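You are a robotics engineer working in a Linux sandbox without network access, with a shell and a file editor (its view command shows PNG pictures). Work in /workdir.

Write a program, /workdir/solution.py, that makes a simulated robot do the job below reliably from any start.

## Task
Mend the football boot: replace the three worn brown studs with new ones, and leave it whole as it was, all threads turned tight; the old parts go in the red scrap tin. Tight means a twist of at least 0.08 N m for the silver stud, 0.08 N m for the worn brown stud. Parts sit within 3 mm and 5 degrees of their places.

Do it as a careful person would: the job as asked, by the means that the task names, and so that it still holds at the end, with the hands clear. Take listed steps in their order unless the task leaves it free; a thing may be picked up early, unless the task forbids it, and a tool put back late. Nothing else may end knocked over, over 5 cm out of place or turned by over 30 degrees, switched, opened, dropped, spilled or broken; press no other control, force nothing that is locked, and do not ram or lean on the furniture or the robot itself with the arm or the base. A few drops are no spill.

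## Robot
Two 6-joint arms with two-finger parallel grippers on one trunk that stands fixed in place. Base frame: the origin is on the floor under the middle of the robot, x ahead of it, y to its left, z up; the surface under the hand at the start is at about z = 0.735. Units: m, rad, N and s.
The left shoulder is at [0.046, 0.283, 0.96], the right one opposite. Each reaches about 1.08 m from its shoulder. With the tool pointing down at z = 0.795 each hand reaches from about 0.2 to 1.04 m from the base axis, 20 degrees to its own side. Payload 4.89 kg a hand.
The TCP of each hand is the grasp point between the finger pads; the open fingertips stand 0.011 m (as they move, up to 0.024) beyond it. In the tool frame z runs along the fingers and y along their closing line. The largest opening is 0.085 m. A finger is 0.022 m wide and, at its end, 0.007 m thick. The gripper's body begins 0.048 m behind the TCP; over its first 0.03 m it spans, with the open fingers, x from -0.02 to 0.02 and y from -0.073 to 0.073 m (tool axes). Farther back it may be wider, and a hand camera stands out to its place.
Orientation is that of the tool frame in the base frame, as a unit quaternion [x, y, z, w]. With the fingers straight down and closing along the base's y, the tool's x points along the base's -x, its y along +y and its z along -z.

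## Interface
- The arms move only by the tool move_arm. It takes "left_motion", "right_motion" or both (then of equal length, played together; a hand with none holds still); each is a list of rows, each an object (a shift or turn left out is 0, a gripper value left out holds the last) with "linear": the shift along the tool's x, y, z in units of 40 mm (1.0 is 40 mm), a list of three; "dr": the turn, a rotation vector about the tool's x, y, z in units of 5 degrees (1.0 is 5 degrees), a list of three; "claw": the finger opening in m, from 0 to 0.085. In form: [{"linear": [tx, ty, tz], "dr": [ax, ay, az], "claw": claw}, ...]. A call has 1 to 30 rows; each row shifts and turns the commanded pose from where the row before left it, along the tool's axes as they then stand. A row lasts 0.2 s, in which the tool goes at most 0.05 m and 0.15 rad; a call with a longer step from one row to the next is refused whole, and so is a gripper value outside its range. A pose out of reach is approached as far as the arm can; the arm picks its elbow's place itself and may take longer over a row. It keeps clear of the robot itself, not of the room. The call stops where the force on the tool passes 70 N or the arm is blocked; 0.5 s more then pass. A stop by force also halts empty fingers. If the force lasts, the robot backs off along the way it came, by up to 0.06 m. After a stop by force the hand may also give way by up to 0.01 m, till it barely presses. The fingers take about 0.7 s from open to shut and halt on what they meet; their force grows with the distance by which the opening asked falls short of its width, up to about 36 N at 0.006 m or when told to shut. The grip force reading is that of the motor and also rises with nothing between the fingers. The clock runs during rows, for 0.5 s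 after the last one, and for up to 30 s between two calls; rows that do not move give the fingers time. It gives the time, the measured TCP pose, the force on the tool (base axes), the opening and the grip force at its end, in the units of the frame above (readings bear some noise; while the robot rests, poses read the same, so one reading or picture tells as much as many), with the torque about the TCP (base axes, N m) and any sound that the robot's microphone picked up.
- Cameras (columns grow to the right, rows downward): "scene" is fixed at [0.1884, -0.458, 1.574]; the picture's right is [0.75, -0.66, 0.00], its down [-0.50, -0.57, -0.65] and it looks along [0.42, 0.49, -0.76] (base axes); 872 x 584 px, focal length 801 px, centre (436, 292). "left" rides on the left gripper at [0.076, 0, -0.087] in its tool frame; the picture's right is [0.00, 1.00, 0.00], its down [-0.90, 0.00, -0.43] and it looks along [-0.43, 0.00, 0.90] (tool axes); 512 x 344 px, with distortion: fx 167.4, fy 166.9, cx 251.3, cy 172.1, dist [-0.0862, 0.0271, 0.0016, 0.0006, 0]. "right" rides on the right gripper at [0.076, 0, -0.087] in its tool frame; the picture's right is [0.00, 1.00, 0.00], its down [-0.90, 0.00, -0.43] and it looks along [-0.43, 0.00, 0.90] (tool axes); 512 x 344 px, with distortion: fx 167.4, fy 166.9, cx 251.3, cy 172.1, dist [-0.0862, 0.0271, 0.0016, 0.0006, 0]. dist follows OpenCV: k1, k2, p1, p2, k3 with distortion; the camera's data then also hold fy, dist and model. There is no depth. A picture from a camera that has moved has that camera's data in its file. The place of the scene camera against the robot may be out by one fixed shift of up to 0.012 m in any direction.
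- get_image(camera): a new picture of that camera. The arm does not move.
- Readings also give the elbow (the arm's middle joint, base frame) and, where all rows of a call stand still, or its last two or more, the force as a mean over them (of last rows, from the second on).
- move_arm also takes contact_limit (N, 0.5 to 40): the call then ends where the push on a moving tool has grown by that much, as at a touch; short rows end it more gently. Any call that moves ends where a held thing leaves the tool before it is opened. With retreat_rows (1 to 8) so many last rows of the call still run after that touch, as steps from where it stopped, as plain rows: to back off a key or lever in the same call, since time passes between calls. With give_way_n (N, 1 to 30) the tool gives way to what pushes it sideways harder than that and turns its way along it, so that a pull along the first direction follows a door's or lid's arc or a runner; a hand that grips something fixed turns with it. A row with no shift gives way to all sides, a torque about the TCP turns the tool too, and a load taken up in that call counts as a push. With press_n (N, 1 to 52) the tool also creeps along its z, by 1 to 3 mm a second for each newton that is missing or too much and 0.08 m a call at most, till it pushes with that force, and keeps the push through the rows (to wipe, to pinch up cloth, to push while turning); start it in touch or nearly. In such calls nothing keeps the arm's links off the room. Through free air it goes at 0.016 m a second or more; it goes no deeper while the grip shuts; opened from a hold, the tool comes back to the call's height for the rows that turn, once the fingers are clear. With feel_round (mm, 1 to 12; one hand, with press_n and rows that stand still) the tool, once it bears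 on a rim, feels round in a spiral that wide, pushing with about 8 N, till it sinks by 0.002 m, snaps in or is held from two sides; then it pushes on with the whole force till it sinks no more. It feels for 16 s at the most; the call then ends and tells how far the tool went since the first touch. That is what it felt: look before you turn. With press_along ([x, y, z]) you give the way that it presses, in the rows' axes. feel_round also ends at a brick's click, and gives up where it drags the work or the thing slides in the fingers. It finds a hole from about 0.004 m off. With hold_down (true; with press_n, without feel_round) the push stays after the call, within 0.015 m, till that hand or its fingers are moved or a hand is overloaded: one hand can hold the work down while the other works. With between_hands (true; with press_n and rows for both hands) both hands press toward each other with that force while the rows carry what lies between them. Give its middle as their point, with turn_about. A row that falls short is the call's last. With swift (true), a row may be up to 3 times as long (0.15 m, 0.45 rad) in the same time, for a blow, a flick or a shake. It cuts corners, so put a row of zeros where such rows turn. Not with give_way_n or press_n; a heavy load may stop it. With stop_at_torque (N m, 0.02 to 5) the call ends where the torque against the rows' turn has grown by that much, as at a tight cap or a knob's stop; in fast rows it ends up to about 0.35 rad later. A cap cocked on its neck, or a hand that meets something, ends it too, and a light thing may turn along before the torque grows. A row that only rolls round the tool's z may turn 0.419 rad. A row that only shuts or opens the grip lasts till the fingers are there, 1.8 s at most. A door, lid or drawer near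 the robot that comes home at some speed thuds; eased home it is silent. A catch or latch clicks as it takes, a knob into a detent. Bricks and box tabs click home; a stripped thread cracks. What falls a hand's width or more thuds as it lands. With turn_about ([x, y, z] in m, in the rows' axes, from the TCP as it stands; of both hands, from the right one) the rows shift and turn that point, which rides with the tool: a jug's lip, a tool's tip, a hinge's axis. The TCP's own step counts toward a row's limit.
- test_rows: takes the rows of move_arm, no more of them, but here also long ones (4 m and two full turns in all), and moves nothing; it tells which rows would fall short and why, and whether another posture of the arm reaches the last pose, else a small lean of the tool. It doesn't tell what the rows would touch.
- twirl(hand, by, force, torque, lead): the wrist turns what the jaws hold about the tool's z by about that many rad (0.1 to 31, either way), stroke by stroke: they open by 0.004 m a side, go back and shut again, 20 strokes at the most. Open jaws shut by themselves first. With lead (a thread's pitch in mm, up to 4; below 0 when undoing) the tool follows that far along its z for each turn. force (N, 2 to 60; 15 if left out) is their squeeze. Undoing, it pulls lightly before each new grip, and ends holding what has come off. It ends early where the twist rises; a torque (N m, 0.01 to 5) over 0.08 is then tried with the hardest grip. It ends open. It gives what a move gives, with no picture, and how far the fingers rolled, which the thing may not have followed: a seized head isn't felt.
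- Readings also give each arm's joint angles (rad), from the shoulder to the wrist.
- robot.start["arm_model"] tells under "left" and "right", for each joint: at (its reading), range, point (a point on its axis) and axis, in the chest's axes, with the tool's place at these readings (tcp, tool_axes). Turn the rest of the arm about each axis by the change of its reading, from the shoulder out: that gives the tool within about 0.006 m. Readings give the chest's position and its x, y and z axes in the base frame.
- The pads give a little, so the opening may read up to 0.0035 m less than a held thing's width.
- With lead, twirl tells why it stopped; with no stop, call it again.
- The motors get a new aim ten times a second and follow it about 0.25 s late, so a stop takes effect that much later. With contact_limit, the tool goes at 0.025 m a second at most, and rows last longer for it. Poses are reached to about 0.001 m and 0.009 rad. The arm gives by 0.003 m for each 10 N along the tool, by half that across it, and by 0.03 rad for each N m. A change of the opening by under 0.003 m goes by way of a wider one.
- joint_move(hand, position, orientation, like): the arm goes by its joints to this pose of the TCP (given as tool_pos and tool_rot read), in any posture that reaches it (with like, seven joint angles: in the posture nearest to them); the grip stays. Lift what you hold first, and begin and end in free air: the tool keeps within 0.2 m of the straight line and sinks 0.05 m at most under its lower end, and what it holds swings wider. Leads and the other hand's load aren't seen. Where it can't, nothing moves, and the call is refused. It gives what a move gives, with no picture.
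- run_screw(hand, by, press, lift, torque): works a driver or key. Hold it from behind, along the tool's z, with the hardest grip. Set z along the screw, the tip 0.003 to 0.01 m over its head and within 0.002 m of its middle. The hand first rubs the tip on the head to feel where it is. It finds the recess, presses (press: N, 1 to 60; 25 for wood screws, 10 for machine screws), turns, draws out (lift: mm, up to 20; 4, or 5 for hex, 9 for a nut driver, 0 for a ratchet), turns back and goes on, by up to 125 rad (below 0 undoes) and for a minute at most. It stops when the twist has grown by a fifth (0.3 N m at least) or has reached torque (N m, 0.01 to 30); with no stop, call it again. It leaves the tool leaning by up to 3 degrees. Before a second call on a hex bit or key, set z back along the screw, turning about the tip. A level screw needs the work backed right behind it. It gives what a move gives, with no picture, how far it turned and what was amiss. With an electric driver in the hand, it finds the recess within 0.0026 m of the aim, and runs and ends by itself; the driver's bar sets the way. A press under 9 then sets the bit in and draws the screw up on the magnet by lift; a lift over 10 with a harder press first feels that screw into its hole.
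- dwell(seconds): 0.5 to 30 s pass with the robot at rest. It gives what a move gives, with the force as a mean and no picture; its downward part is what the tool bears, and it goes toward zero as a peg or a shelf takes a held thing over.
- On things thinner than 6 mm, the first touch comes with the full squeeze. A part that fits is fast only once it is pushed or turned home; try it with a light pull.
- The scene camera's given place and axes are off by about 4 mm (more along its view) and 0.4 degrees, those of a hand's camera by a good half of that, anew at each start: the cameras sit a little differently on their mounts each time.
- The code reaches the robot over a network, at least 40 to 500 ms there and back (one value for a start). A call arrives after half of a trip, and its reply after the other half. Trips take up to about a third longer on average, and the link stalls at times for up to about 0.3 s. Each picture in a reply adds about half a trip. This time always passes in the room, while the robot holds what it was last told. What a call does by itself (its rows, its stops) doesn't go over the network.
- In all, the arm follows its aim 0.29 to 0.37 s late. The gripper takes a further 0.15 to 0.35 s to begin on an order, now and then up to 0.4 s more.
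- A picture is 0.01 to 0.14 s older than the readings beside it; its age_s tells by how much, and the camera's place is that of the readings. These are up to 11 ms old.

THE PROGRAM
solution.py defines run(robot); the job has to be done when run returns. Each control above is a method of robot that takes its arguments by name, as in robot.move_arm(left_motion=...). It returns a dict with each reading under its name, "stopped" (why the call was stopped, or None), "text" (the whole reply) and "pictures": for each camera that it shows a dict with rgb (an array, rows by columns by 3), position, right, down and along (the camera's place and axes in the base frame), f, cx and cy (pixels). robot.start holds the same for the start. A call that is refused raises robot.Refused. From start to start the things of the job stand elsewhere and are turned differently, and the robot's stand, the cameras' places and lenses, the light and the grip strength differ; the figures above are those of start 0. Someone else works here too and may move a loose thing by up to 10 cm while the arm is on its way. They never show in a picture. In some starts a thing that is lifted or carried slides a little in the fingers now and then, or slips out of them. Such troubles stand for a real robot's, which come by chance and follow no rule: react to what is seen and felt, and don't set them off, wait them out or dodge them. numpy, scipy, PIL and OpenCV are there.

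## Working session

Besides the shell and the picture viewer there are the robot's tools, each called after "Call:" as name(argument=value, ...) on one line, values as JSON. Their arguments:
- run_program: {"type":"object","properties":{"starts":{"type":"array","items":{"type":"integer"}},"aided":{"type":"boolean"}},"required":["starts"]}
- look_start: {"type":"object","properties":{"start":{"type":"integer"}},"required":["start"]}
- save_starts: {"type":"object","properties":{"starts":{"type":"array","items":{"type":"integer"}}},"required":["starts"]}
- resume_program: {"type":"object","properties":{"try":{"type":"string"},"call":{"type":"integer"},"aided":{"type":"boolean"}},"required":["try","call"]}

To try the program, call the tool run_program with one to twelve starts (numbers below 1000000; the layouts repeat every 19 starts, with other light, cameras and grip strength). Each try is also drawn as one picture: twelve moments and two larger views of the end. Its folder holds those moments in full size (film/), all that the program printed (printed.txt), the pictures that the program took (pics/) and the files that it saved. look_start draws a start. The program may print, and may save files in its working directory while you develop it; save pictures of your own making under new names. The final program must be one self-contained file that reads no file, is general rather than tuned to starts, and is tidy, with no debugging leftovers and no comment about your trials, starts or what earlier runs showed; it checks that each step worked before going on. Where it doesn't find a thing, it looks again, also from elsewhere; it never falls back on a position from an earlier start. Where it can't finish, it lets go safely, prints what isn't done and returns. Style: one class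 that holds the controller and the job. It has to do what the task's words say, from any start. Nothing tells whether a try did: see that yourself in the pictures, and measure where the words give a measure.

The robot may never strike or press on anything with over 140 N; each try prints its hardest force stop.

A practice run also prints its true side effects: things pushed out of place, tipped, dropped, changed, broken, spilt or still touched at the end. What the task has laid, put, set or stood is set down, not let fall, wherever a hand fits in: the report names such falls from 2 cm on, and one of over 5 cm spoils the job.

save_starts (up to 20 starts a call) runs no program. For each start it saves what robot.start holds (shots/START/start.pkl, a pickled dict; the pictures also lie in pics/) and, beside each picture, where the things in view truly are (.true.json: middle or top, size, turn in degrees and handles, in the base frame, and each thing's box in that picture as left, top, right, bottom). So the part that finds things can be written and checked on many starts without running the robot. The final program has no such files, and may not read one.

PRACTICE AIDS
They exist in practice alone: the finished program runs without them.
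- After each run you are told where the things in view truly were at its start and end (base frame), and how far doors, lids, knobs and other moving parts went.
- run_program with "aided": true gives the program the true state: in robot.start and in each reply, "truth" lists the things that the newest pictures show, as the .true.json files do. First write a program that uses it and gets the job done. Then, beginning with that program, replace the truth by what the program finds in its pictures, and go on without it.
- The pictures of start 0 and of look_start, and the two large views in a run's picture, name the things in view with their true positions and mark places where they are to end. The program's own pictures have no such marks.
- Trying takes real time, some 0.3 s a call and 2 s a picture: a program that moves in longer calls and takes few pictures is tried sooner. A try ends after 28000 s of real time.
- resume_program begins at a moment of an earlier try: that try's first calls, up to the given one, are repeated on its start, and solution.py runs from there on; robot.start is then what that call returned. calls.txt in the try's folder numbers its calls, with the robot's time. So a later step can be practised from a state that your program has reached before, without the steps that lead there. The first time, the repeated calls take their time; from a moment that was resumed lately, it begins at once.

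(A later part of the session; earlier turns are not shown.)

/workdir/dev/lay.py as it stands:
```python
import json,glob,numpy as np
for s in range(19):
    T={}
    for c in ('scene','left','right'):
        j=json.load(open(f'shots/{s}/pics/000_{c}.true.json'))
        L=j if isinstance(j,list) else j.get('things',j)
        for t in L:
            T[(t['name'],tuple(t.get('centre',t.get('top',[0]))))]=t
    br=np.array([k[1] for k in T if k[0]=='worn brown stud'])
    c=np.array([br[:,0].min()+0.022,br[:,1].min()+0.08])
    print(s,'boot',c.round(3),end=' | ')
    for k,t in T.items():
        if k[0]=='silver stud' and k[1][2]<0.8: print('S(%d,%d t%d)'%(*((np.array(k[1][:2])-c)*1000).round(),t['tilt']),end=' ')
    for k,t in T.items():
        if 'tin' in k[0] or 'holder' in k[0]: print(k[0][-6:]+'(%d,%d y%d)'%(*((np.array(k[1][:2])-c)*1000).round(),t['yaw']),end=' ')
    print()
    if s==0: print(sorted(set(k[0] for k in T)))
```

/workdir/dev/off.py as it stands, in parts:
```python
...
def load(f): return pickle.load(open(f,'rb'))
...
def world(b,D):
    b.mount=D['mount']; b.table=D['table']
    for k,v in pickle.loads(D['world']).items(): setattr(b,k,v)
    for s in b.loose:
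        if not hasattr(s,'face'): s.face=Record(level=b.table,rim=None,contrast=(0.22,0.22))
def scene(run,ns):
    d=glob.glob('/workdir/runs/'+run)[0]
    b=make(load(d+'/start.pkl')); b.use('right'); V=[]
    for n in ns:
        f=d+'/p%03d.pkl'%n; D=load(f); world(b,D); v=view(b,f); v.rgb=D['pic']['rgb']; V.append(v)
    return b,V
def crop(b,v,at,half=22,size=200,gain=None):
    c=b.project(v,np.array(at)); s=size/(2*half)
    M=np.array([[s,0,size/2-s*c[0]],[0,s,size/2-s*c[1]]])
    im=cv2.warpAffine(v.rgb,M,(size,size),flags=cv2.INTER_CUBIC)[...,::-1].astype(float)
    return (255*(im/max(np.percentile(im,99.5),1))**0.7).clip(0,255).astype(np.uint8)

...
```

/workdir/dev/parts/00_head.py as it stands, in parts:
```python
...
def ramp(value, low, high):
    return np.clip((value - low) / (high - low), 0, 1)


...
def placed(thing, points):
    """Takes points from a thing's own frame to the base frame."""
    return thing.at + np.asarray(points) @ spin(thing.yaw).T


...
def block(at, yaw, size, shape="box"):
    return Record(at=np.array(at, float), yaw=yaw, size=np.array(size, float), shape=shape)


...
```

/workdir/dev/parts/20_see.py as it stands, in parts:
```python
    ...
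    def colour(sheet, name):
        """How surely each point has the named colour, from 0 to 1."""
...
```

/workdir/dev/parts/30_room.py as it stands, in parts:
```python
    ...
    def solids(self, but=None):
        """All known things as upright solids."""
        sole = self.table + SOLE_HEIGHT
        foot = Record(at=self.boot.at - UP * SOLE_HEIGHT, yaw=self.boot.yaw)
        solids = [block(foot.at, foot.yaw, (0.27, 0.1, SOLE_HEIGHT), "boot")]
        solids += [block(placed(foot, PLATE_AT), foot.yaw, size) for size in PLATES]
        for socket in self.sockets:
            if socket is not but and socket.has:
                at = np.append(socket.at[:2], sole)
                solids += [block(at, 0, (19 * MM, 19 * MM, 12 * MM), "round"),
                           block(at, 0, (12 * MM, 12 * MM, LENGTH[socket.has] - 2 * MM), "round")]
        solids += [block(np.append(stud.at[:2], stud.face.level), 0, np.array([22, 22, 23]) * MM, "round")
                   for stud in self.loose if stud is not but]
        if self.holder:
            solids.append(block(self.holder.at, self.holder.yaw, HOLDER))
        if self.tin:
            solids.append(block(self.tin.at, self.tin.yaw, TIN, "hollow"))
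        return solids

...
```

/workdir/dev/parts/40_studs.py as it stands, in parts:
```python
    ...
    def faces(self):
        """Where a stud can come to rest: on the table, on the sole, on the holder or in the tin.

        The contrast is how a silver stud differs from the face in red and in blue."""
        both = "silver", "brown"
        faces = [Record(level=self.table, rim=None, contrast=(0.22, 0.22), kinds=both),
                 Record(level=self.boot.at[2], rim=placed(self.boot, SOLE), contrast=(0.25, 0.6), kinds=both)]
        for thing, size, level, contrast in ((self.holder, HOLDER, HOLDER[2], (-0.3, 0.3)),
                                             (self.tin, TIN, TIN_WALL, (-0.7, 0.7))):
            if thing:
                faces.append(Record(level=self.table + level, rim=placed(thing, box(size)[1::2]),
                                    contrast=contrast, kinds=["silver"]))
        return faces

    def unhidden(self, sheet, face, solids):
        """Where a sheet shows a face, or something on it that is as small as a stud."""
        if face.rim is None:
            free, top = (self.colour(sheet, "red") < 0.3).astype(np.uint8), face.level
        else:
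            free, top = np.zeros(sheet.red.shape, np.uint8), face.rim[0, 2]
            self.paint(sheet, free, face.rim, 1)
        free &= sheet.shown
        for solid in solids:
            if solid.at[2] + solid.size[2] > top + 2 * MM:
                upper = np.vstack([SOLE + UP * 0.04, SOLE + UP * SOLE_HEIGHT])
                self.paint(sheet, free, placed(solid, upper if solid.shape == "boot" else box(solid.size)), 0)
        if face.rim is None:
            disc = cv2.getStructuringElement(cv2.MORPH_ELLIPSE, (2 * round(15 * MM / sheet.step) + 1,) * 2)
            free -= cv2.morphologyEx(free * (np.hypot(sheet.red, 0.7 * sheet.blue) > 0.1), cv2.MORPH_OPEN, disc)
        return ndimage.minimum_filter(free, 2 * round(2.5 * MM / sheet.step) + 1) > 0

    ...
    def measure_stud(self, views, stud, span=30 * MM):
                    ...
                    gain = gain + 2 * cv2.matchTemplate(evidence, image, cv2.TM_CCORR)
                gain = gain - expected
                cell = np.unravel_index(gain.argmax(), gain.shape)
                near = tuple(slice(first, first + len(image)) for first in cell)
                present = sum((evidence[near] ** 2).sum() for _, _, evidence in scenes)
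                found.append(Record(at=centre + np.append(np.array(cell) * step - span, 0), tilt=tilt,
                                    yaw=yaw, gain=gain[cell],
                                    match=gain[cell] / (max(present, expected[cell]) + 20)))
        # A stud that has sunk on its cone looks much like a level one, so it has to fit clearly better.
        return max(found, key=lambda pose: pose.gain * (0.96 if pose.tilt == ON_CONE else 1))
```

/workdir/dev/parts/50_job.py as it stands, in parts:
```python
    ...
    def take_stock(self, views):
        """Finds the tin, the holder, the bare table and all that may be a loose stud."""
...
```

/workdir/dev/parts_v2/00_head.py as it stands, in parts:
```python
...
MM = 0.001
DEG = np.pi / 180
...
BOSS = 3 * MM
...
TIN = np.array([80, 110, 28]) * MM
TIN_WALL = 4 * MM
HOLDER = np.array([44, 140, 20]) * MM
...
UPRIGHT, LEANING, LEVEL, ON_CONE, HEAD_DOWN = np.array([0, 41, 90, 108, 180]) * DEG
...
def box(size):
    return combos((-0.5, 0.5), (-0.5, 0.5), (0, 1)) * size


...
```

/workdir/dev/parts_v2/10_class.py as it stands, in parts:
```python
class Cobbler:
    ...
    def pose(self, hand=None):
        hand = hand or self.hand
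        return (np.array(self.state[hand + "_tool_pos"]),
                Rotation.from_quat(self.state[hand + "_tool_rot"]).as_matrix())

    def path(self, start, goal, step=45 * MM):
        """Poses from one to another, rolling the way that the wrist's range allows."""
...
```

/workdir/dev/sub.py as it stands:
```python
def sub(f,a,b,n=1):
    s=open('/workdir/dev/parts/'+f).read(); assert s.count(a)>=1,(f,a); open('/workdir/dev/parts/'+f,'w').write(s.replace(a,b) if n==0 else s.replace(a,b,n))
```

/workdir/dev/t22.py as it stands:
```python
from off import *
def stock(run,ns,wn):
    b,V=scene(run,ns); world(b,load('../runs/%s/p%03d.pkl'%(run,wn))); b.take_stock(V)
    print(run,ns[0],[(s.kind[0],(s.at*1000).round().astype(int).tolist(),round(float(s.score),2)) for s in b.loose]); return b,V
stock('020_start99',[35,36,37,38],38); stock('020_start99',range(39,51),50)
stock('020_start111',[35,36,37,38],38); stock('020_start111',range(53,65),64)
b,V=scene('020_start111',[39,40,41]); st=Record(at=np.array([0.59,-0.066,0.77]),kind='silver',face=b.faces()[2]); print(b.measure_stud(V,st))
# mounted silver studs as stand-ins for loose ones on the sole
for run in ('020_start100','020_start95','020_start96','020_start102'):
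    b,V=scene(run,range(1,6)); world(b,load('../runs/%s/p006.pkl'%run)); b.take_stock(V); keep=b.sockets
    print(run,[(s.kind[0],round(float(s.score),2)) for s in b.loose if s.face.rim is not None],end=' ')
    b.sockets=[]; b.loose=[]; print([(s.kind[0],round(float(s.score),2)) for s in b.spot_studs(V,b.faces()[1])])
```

View /workdir/runs/020_start108/film.png

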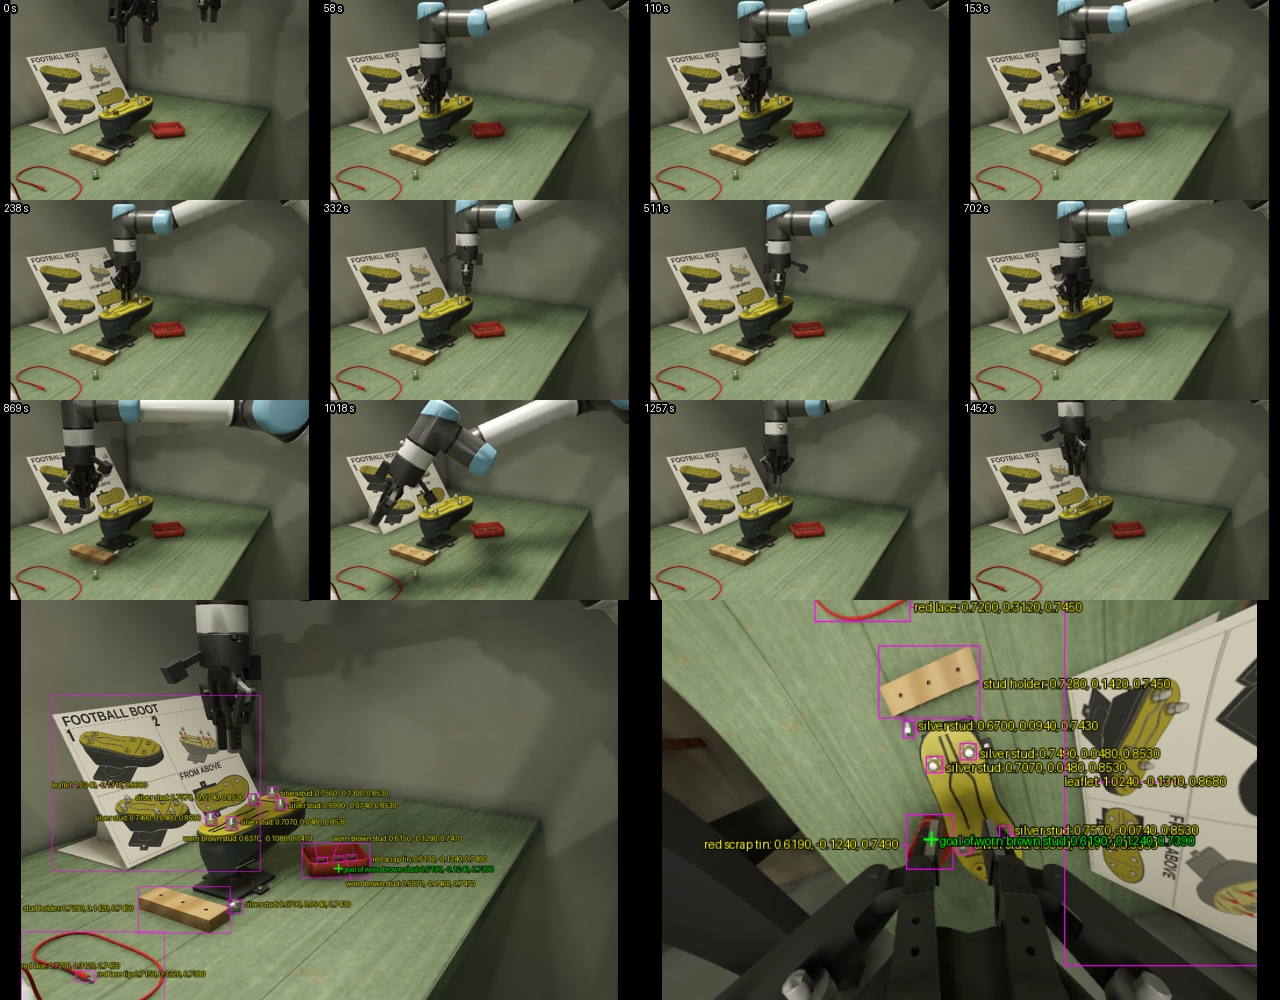

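```bash
cd /workdir; python3 dev/lay.py
```

```text
0 boot [ 0.578 -0.05 ] | S(-59,104 t0) S(21,156 t0) S(91,-113 t0) ap tin(0,-213 y-90) holder(0,192 y-90) ap tin(0,-213 y-90) 
['lacing chart', 'leaflet', 'red lace', 'red lace tip', 'red scrap tin', 'scrap tin', 'silver stud', 'stud holder', 'worn brown stud']
1 boot [ 0.628 -0.1  ] | S(-139,116 t0) S(28,146 t0) S(-78,239 t0) ap tin(-102,-36 y-37) holder(0,192 y-90) ap tin(-102,-36 y-37) 
2 boot [ 0.578 -0.05 ] | S(-90,85 t0) S(110,30 t0) S(114,-41 t0) ap tin(-10,-170 y-14) holder(0,192 y-90) ap tin(-10,-170 y-14) 
3 boot [ 0.778 -0.15 ] | S(-113,88 t0) S(-100,-64 t0) S(-134,14 t0) ap tin(0,-213 y-90) ap tin(0,-213 y-90) holder(0,192 y-90) 
4 boot [ 0.678 -0.05 ] | S(-84,211 t0) S(111,-67 t0) S(94,180 t0) ap tin(7,-157 y111) holder(0,192 y-90) ap tin(7,-157 y111) 
5 boot [ 0.678 -0.1  ] | S(-188,185 t108) S(100,26 t0) S(21,250 t90) ap tin(-88,-152 y-106) holder(-67,217 y-98) ap tin(-88,-152 y-106) 
6 boot [ 0.678 -0.1  ] | S(-143,53 t0) S(-77,43 t0) S(-48,234 t0) ap tin(28,-166 y122) ap tin(28,-166 y122) holder(0,192 y-90) 
7 boot [ 0.628 -0.1  ] | S(-21,251 t0) S(-132,45 t0) S(-91,63 t0) ap tin(-114,-59 y-146) holder(0,192 y-90) ap tin(-114,-59 y-146) 
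8 boot [ 0.578 -0.05 ] | S(86,67 t0) S(-21,264 t0) S(-79,15 t0) ap tin(0,-213 y-90) holder(0,192 y-90) ap tin(0,-213 y-90) 
9 boot [ 0.578 -0.05 ] | S(-100,-35 t0) S(-75,228 t0) S(82,91 t0) ap tin(0,-213 y-90) holder(0,192 y-90) ap tin(0,-213 y-90) 
10 boot [ 0.578 -0.05 ] | S(92,159 t0) S(112,209 t0) S(-62,148 t0) ap tin(0,-213 y-90) holder(0,192 y-90) ap tin(0,-213 y-90) 
11 boot [ 0.578 -0.05 ] | S(108,0 t0) S(-94,176 t0) S(-120,-3 t0) ap tin(0,-213 y-90) holder(0,192 y-90) ap tin(0,-213 y-90) 
12 boot [ 0.828 -0.05 ] | S(-107,-35 t0) S(80,-16 t0) S(-70,214 t0) ap tin(17,-159 y71) holder(-70,174 y-53) 
13 boot [ 0.728 -0.05 ] | S(-88,269 t0) S(-58,144 t90) S(111,-90 t0) ap tin(-109,-74 y134) holder(0,192 y-90) ap tin(-109,-74 y134) 
14 boot [ 0.728 -0.05 ] | S(-86,-67 t0) S(66,145 t0) S(-117,-12 t0) ap tin(-2,-166 y52) holder(0,192 y-90) ap tin(-2,-166 y52) 
15 boot [ 0.678 -0.15 ] | S(-93,-31 t0) S(97,273 t0) S(79,134 t0) ap tin(2,-141 y-142) holder(0,192 y-90) ap tin(2,-141 y-142) 
16 boot [ 0.578 -0.25 ] | S(36,247 t0) S(95,245 t0) S(19,153 t0) ap tin(-96,-72 y-156) holder(0,192 y-90) ap tin(-96,-72 y-156) 
17 boot [ 0.778 -0.05 ] | S(-36,149 t0) S(105,22 t0) S(-124,85 t0) ap tin(-3,-157 y125) holder(0,192 y-90) 
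18 boot [ 0.628 -0.1  ] | S(102,56 t0) S(121,-32 t0) S(-10,246 t0) ap tin(23,-154 y95) ap tin(23,-154 y95) holder(0,192 y-90) 
```

```bash
cd /workdir; grep -n -E "set_down|release|STOCK" runs/020_start99/log.txt | cut -c1-230 | grep -E "force|release|STOCK|stop" | head -40; python3 - <<'E'
import sys; sys.path.insert(0,'dev')
from off import *
for n in (9,10,13,14,20,21,22,23,24,25,26,27,28):
    D=load('runs/020_start99/p%03d.pkl'%n); W=pickle.loads(D['world'])
    print(n,D['tag'][:40],[(np.round(s[:2]*1000)).tolist() for s in W['scrap']],[(t['centre'],t['tilt']) for t in D['r'].get('truth',[]) if 'brown' in t['name'] and t['centre'][2]<0.8], W['tin'].at*1000, round(W['tin'].yaw/DEG))
E
```

```text
15:   STOCK tin (array([ 0.6848, -0.2075,  0.7351]), 289, np.float64(0.48)) [('s', [0.771, 0.132], 0.48), ('s', [0.595, 0.162], 0.45), ('s', [0.79, -0.115], 0.44), ('s', [0.814, 0.372], 0.12)]
83:169 lower<approach<set_down<discard 6 [ 0.6924 -0.2129  0.7709] e [ 0.3 -0.   9.6] lean 0.3 q -1.71 gap 0.016 F [-0.2, 1.3, 0.3] Mz -0.01 [2.5] row 6: the force on the tool changed by as much as Tw[0.692, -0.213, 0.747] y45 t1 
84:171 grip<release<discard 1 [ 0.6923 -0.2129  0.7709] e [ 0.2 -0.   0. ] lean 0.3 q -1.71 gap 0.0268 F [-0.4, 0.2, 0.2] Mz 0.0   Tw[0.692, -0.213, 0.747] y45 t0 f0.739
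85:173 release<discard 6 [ 0.6925 -0.2135  0.7961] e [ 0.4 -0.6  0.2] lean 0.3 q -1.72 gap 0.0268 F [-0.1, -0.7, 0.1] Mz -0.01   
174:324 lower<approach<set_down<discard 6 [ 0.6543 -0.2179  0.7685] e [ 0.4 -0.8  8.1] lean 20.3 q -0.16 gap 0.016 F [0.0, -0.3, 0.8] Mz -0.04 [2.5] row 6: the force on the tool changed by as much as Tw[0.662, -0.216, 0.747] y15 t
175:325 grip<release<discard 1 [ 0.6543 -0.2179  0.7685] e [ 0.4 -0.8  0. ] lean 20.3 q -0.16 gap 0.0269 F [-0.1, 1.6, 0.7] Mz 0.03   Tw[0.659, -0.214, 0.746] y28 t40 f0.732
176:327 release<discard 6 [ 0.6551 -0.2182  0.7924] e [ 1.2 -1.1 -1.1] lean 20.3 q -0.16 gap 0.0269 F [-0.9, 0.5, 0.5] Mz -0.01   
250:455 travel<approach<set_down<discard 10 [ 0.6928 -0.2126  0.7872] e [0.4 0.1 9.3] lean 0.1 q -1.72 gap 0.0159 F [-0.3, 0.5, -0.5] Mz 0.01 [6] row 10: the force on the tool changed by as much a Tw[0.692, -0.213, 0.747] y45 t1 f
261:   STOCK tin (array([ 0.6852, -0.2068,  0.7351]), 289, np.float64(0.41)) [('s', [0.771, 0.132], 0.45), ('s', [0.595, 0.162], 0.42), ('s', [0.79, -0.115], 0.42)]
270:494 lower<approach<set_down<discard 5 [ 0.6925 -0.2112  0.7894] e [ 1.  -0.8  0.2] lean 0.3 q 1.43 gap 0.0159 F [-0.3, 0.1, 0.2] Mz -0.02 [2.5] row 5: the force on the tool changed by as much as Tw[0.692, -0.212, 0.762] y-75 t
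281:   STOCK tin (array([ 0.685 , -0.2059,  0.7351]), 289, np.float64(0.42)) [('s', [0.595, 0.162], 0.47), ('s', [0.79, -0.115], 0.46), ('s', [0.771, 0.132], 0.44)]
292:540 lower<approach<set_down<discard 5 [ 0.691  -0.2107  0.7894] e [-0.2  0.4  1.5] lean 0.3 q -1.72 gap 0.0159 F [0.2, 1.1, 0.2] Mz 0.03 [2.5] row 5: the force on the tool changed by as much as Tw[0.691, -0.21, 0.762] y105 t0 
303:   STOCK tin (array([ 0.6848, -0.2072,  0.7351]), 290, np.float64(0.42)) [('s', [0.594, 0.162], 0.45), ('s', [0.771, 0.132], 0.45), ('s', [0.79, -0.115], 0.42)]
313:582 lower<approach<set_down<discard 6 [ 0.6927 -0.2105  0.7897] e [0.4 0.2 3.1] lean 0.4 q 1.43 gap 0.0159 F [0.2, 0.2, 0.7] Mz 0.04 [2.5] row 6: the force on the tool changed by as much as Tw[0.693, -0.211, 0.762] y-75 t0 f0.
329:   STOCK tin (array([ 0.6846, -0.2065,  0.7351]), 291, np.float64(0.43)) [('s', [0.595, 0.162], 0.45), ('s', [0.772, 0.132], 0.44), ('s', [0.79, -0.115], 0.43)]
345:637 grip<release<tighten<work 1 [0.6993 0.0483 0.873 ] e [0.2 0.1 0. ] lean 0.3 q -0.02 gap 0.0268 F [-0.5, 0.4, 0.6] Mz -0.05   Ts[0.699, 0.048, 0.853] y-90 t0 f0.842
346:639 release<tighten<work 6 [0.6992 0.0481 0.898 ] e [ 0.1 -0.1  0. ] lean 0.3 q -0.02 gap 0.0268 F [0.4, -0.3, 0.4] Mz -0.02   
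363:661 grip<release<tighten<work 1 [ 0.6486 -0.0741  0.8732] e [-0.  0.  0.] lean 0.3 q -0.15 gap 0.0268 F [-0.5, 0.2, 0.2] Mz 0.03   Ts[0.649, -0.074, 0.853] y-90 t0 f0.842
364:662 release<tighten<work 6 [ 0.6488 -0.0742  0.898 ] e [ 0.2 -0.1 -0.2] lean 0.3 q -0.15 gap 0.0268 F [-0.2, 0.4, 0.3] Mz -0.03   
380:684 grip<release<tighten<work 1 [ 0.7064 -0.1298  0.8726] e [-0.  0.  0.] lean 0.3 q -0.25 gap 0.0266 F [-0.4, -0.3, 0.0] Mz -0.01   Ts[0.706, -0.13, 0.853] y-90 t0 f0.842
381:686 release<tighten<work 6 [ 0.7064 -0.1297  0.8978] e [-0.   0.1  0.2] lean 0.3 q -0.25 gap 0.0266 F [0.2, 0.4, -1.3] Mz -0.03   
407:   STOCK tin (array([ 0.6855, -0.2069,  0.7351]), 292, np.float64(0.4)) [('s', [0.772, 0.132], 0.47), ('s', [0.595, 0.162], 0.46), ('s', [0.79, -0.117], 0.43), ('s', [0.3, -0.058], 0.14), ('s', [0.301, -0.115], 0.13)]
434:   STOCK tin (array([ 0.6853, -0.2075,  0.7351]), 289, np.float64(0.33)) [('s', [0.772, 0.132], 0.47), ('s', [0.79, -0.115], 0.47), ('s', [0.595, 0.162], 0.46), ('s', [0.852, 0.075], 0.18), ('b', [0.906, 0.3], 0.16), ('s', [0.
454:   STOCK tin (array([ 0.6852, -0.2063,  0.7351]), 289, np.float64(0.42)) [('s', [0.595, 0.162], 0.44), ('s', [0.771, 0.132], 0.44), ('s', [0.79, -0.115], 0.42)]
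479:   STOCK tin (array([ 0.6846, -0.2064,  0.7351]), 291, np.float64(0.44)) [('s', [0.79, -0.115], 0.49), ('s', [0.595, 0.162], 0.49), ('s', [0.772, 0.132], 0.48), ('s', [0.814, 0.377], 0.22), ('s', [0.85, 0.083], 0.16), ('s', [0
596:1124 grip<release<tighten<work 1 [0.6572 0.0475 0.8732] e [-0.   0.1  0. ] lean 0.7 q 1.65 gap 0.0268 F [-0.1, 0.0, 0.2] Mz 0.02   Ts[0.657, 0.048, 0.853] y-123 t0 f0.842
597:1126 release<tighten<work 6 [0.6567 0.0477 0.8971] e [-0.5  0.3 -1.1] lean 0.7 q 1.65 gap 0.0268 F [-0.3, 0.4, -0.7] Mz 0.01   
687:1311 grip<release<tighten<work 1 [ 0.7071 -0.0737  0.8731] e [-0.1 -0.1 -0.4] lean 0.4 q 1.60 gap 0.0265 F [-0.5, -0.3, 0.5] Mz 0.01   Ts[0.707, -0.074, 0.853] y-71 t0 f0.842
688:1313 release<tighten<work 6 [ 0.7072 -0.0738  0.8987] e [ 0.  -0.2  0.2] lean 0.4 q 1.60 gap 0.0265 F [-0.1, 0.8, -1.1] Mz -0.02   
719:   STOCK tin (array([ 0.6847, -0.2072,  0.7351]), 290, np.float64(0.42)) [('s', [0.774, 0.11], 0.42)]
748:1433 lower<approach<set_down<put_aside 4 [ 0.5279 -0.0719  0.7618] e [ 0.8  0.6 10.5] lean 18.2 q 2.11 gap 0.0181 F [-0.5, -0.2, 1.5] Mz 0.0 [2.5] row 2: the force on the tool changed by as much as Ts[0.528, -0.077, 0.744] y2 
749:1434 grip<release<put_aside 1 [ 0.528  -0.0719  0.7618] e [0.9 0.6 0. ] lean 18.2 q 2.11 gap 0.0275 F [0.8, 0.4, -0.1] Mz 0.0   Ts[0.527, -0.078, 0.743] y0 t90 f0.731
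750:1436 release<put_aside 6 [ 0.5271 -0.0728  0.7873] e [-0.  -0.3  0.5] lean 18.2 q 2.11 gap 0.0275 F [-0.7, 1.0, -0.5] Mz 0.0   
773:1485 lower<approach<set_down<put_aside 4 [ 0.4926 -0.0831  0.7552] e [-0.9  0.5  1.8] lean 65.3 q -0.97 gap 0.0185 F [1.0, -0.4, 0.6] Mz 0.02 [2.5] row 4: the force on the tool changed by as much as Ts[0.502, -0.099, 0.748] y8
774:1487 grip<release<put_aside 1 [ 0.4926 -0.0831  0.7552] e [-0.9  0.5  0. ] lean 65.3 q -0.97 gap 0.0269 F [-0.1, 0.8, 0.4] Mz 0.02   Ts[0.502, -0.099, 0.746] y86 t0 f0.735
775:1488 release<put_aside 6 [ 0.4929 -0.0837  0.7798] e [-0.6 -0.1 -0.4] lean 65.3 q -0.97 gap 0.0269 F [-0.6, 0.5, -0.3] Mz 0.0   
851:1658 grip<release<tighten<work 1 [ 0.6562 -0.1307  0.8731] e [-0.   0.1  0. ] lean 0.4 q 1.63 gap 0.0266 F [0.3, 0.2, 0.5] Mz 0.01   Ts[0.656, -0.13, 0.853] y-17 t0 f0.842
852:1660 release<tighten<work 6 [ 0.6558 -0.1306  0.8985] e [-0.4  0.2  0.4] lean 0.4 q 1.63 gap 0.0266 F [-0.3, 1.3, -0.1] Mz 0.05   
862:   STOCK tin (array([ 0.685 , -0.2063,  0.7351]), 288, np.float64(0.42)) []
9 views_from<look_at<look_at_tin<discard [] [([0.692, -0.213, 0.747], 0)] [ 684.15 -208.12  735.1 ] 289
10 views_from<look_at<look_at_tin<discard [[10.0, 5.0]] [([0.692, -0.213, 0.747], 0)] [ 684.2  -205.82  735.1 ] 293
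13 views_from<look_at<look_at_tin<discard [[10.0, 5.0]] [([0.692, -0.213, 0.747], 0), ([0.659, -0.214, 0.746], 40)] [ 684.25 -208.77  735.1 ] 288
14 views_from<look_at<look_at_tin<discard [[10.0, 5.0], [0.0, -27.0]] [([0.692, -0.213, 0.747], 0), ([0.659, -0.214, 0.746], 40)] [ 685.8  -205.97  735.1 ] 291
20 views_from<look_at<look_at_tin<discard [[10.0, 5.0], [0.0, -27.0]] [([0.692, -0.213, 0.747], 0), ([0.659, -0.214, 0.746], 40)] [ 685.22 -206.79  735.1 ] 289
21 views_from<look_at<look_at_tin<discard [[10.0, 5.0], [0.0, -27.0]] [([0.692, -0.213, 0.747], 0), ([0.659, -0.214, 0.746], 40)] [ 685.22 -206.79  735.1 ] 289
22 views_from<circle_boot<survey [[10.0, 5.0], [0.0, -27.0]] [([0.692, -0.213, 0.747], 0), ([0.659, -0.214, 0.746], 40)] [ 684.52 -206.62  735.1 ] 293
23 views_from<circle_boot<survey [[10.0, 5.0], [0.0, -27.0]] [([0.692, -0.213, 0.747], 0), ([0.659, -0.214, 0.746], 40)] [ 684.52 -206.62  735.1 ] 293
24 views_from<circle_boot<survey [[10.0, 5.0], [0.0, -27.0]] [([0.692, -0.213, 0.747], 0), ([0.659, -0.214, 0.746], 40)] [ 684.52 -206.62  735.1 ] 293
25 views_from<circle_boot<survey [[10.0, 5.0], [0.0, -27.0]] [([0.692, -0.213, 0.747], 0), ([0.659, -0.214, 0.746], 40)] [ 684.52 -206.62  735.1 ] 293
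26 views_from<look_at<look_at_tin<discard [[10.0, 5.0], [0.0, -27.0]] [([0.692, -0.213, 0.747], 0), ([0.659, -0.214, 0.746], 40)] [ 684.97 -205.92  735.1 ] 289
27 views_from<look_at<look_at_tin<discard [[10.0, 5.0], [0.0, -27.0]] [([0.692, -0.213, 0.747], 0), ([0.659, -0.214, 0.746], 40)] [ 684.97 -205.92  735.1 ] 289
28 views_from<circle_boot<survey [[10.0, 5.0], [0.0, -27.0]] [([0.692, -0.213, 0.747], 0), ([0.659, -0.214, 0.746], 40)] [ 684.15 -206.49  735.1 ] 292
```

```bash
cd /workdir/dev; cp -r parts parts_v3; python3 - <<'E'
from sub import sub
sub('40_studs.py','''        """Where a stud can come to rest: on the table, on the sole, on the holder or in the tin.

        The contrast is how a silver stud differs from the face in red and in blue."""
        both = "silver", "brown"
        faces = [Record(level=self.table, rim=None, contrast=(0.22, 0.22), kinds=both),
                 Record(level=self.boot.at[2], rim=placed(self.boot, SOLE), contrast=(0.25, 0.6), kinds=both)]
        for thing, size, level, contrast in ((self.holder, HOLDER, HOLDER[2], (-0.3, 0.3)),
                                             (self.tin, TIN, TIN_WALL, (-0.7, 0.7))):
            if thing:
                faces.append(Record(level=self.table + level, rim=placed(thing, box(size)[1::2]),
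                                    contrast=contrast, kinds=["silver"]))
        return faces
''','''        """Where a stud can come to rest: on the table, on the sole or on the holder.

        The contrast is how a stud differs from the face in red and in blue."""
        both = "silver", "brown"
        faces = [Record(level=self.table, rim=None, contrast=(0.22, 0.22), kinds=both),
                 Record(level=self.boot.at[2], rim=placed(self.boot, SOLE), contrast=(0.25, 0.6), kinds=both)]
        if self.holder:
            faces.append(Record(level=self.table + HOLDER[2], rim=placed(self.holder, box(HOLDER)[1::2]),
                                contrast=(-0.3, 0.3), kinds=["silver"]))
        return faces
''')
sub('40_studs.py','''            free, top = (self.colour(sheet, "red") < 0.3).astype(np.uint8), face.level
        else:
            free, top = np.zeros(sheet.red.shape, np.uint8), face.rim[0, 2]
''','''            free = (self.colour(sheet, "red") < 0.3).astype(np.uint8)
        else:
            free = np.zeros(sheet.red.shape, np.uint8)
''')
sub('40_studs.py','> top + 2 * MM','> face.level + 2 * MM')
sub('40_studs.py','''            if face.rim is None:
                silver = ramp(np.minimum(red, 2 * blue), 0.1, 0.55)
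            else:
                silver = ramp(np.maximum(red * (face.contrast[0] < 0), blue), 0.3, 0.8)
            evidence = {"silver": silver, "brown": free * self.colour(sheet, "brown")}
''','''            evidence = {"brown": free * self.colour(sheet, "brown")}
            if face.rim is None:
                evidence["brown"] *= ramp(red, 0.9, 1.6)
                evidence["silver"] = ramp(np.minimum(red, 2 * blue), 0.1, 0.55)
            else:
                evidence["silver"] = ramp(np.maximum(red * (face.contrast[0] < 0), blue), 0.3, 0.8)
''')
sub('40_studs.py','''        # A stud that has sunk on its cone looks much like a level one, so it has to fit clearly better.
        return max(found, key=lambda pose: pose.gain * (0.96 if pose.tilt == ON_CONE else 1))
''','''        # Some poses look much alike; the commoner one is taken unless the other fits clearly better.
        return max(found, key=lambda pose: pose.gain * {UPRIGHT: 1.06, ON_CONE: 0.96}.get(pose.tilt, 1))
''')
sub('30_room.py','''            if socket is not but and socket.has:
                at = np.append(socket.at[:2], sole)
''','''            at = np.append(socket.at[:2], sole)
            solids.append(block(at, 0, (14 * MM, 14 * MM, BOSS), "round"))
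            if socket is not but and socket.has:
''')
E
grep -n "sole" parts/30_room.py | head -5; (python3 t22.py > o22.txt 2>&1 &) ; python3 t15.py; cat o22.txt
```

```text
5:        sole = self.table + SOLE_HEIGHT
10:            at = np.append(socket.at[:2], sole)
start38 b0.14[-6,-21] s*0.38 s*0.37 s*0.46 s0.19[-3,8]
start39 s*0.36 s*0.39 b0.14[-6,-22] s*0.44 s0.16[18,12] s0.20[-3,8]
start41 s*0.36 s*0.38 s*0.43 s0.12[-3,8]
start43 s*0.47 b0.20[-6,-22] s*0.38 s*0.37 s0.17[-3,8]
start50 s*0.48 s*0.46 b0.12[-6,-22] s*0.46
start51 s*0.28 b0.12[-6,-22] s*0.49 s*0.40 s0.23[-3,8]
start54 b0.16[-6,-22] s*0.41 s*0.44 s*0.31 s0.14[-3,8]
start55 s*0.29 b0.14[-6,-21] s*0.36 s*0.30 s0.15[-3,8]
start39 s*0.38 s*0.36 b0.13[-6,-22] s*0.42 s0.15[18,11] s0.21[-3,8] s0.13[-2,11]
start8 s*0.46 s*0.33 s*0.35 s0.13[-3,8]
start57 s*0.42 s*0.42 s*0.45 s0.20[-4,8]
start60 s*0.42 s*0.42 s*0.46 s0.13[-3,9] s0.14[-2,12]
start61 s*0.44 b0.16[-6,-21] s*0.43 s*0.38 s0.18[-3,8] s0.15[-2,11]
start62 s*0.43 b0.23[-6,-21] s*0.41 s*0.35 s0.18[-3,9]
start63 s*0.39 s*0.47 b0.15[-6,-21] s*0.44 s0.18[-3,8]
start64 s*0.46 s*0.51 s*0.47
start69 s*0.45 s*0.46 b0.14[-6,-22] s*0.38 s0.12[-3,9]
start70 s*0.33 b0.12[-6,-21] s*0.46 s*0.41 s0.17[-3,8] s0.14[-2,11]
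start72 s*0.47 b0.14[-6,-22] s*0.37 s*0.23 s0.14[-3,8] s0.13[-2,12]
start73 b0.12[-6,-22] s*0.36 s*0.36 s*0.28 s0.14[-3,9]
start74 s*0.42 b0.12[-6,-22] s*0.38 s*0.37 s0.13[13,14] s0.13[-4,8]
start78 s*0.33 s*0.28 s*0.31 s0.15[-3,8]
start81 s*0.41 b0.23[-6,-22] s*0.40 s*0.33 s0.14[-3,8]
start84 s*0.42 s*0.35 s*0.36 s0.18[-3,8]
start85 s*0.45 s*0.40 s*0.38 s0.15[-3,8]
start86 s*0.51 b0.15[-6,-22] s*0.43 s*0.41 s0.15[-3,8]
start89 s*0.36 s*0.54 s*0.44 s0.14[-3,8]
020_start99 35 [('s', [595, 162, 748], 0.45), ('b', [618, -265, 748], 0.15), ('s', [772, 132, 748], 0.43), ('s', [790, -115, 748], 0.43), ('s', [642, 32, 857], 0.17), ('s', [651, 65, 857], 0.16), ('b', [677, 23, 857], 0.39)]
020_start99 39 [('s', [595, 162, 748], 0.46), ('s', [772, 132, 748], 0.47), ('s', [790, -117, 748], 0.42), ('s', [653, 65, 857], 0.15), ('s', [663, -9, 857], 0.26), ('b', [677, 24, 857], 0.16)]
020_start111 35 [('b', [518, -466, 748], 0.16), ('s', [598, -96, 748], 0.4), ('s', [673, -6, 748], 0.25), ('s', [544, -168, 857], 0.14), ('s', [589, -68, 768], 0.39)]
020_start111 53 [('b', [520, -466, 748], 0.16), ('s', [596, -97, 748], 0.47), ('s', [673, -4, 748], 0.31), ('s', [546, -166, 857], 0.13), ('s', [618, -219, 857], 0.12), ('s', [587, -67, 768], 0.43)]
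namespace(at=array([ 0.59, -0.07,  0.76]), tilt=np.float64(0.0), yaw=np.float64(0.5235987755982988), gain=np.float32(950.1791), match=np.float32(0.769466))
020_start100 [('s', 0.21)] [('s', 0.45), ('b', 0.41), ('b', 0.53), ('s', 0.4), ('s', 0.43), ('b', 0.5)]
020_start95 [('s', 0.19), ('s', 0.12)] [('s', 0.43), ('b', 0.45), ('b', 0.53), ('s', 0.41), ('s', 0.47), ('b', 0.48)]
020_start96 [('s', 0.2), ('s', 0.15)] [('s', 0.48), ('b', 0.43), ('b', 0.52), ('s', 0.46), ('s', 0.52), ('b', 0.48)]
020_start102 [('s', 0.18)] [('s', 0.48), ('b', 0.43), ('b', 0.55), ('s', 0.43), ('s', 0.46), ('b', 0.49)]
```

```bash
cd /workdir/dev; cat > t23.py <<'E'
from off import *
ims=[]
for run in ('017_start62','018_start81','016_start51'):
    g=glob.glob('/workdir/runs/*_'+run.split('_')[1])[-1].split('/')[-1]
    b,V=scene(g,range(1,6)); world(b,load('/workdir/runs/%s/p006.pkl'%g)); b.take_stock(V)
    for s in b.loose:
        if s.score<0.25 and s.score>0.17:
            print(g,s.kind,s.at,s.score,s.face.level)
            row=[crop(b,v,s.at,25,160) for v in V]
            for r in row: cv2.circle(r,(80,80),3,(255,0,255),1)
            ims.append(np.hstack(row))
cv2.imwrite('m.png',np.vstack(ims))
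E
python3 t23.py
```

```text
017_start62 brown [ 0.62 -0.31  0.75] 0.23447214191374863 0.7351000000000001
017_start62 silver [ 0.64 -0.01  0.86] 0.1841443132364637 0.8444
018_start81 brown [ 0.62 -0.32  0.75] 0.2310239339063818 0.7350000000000001
014_start51 silver [0.69 0.03 0.86] 0.23453120563610827 0.8444
```

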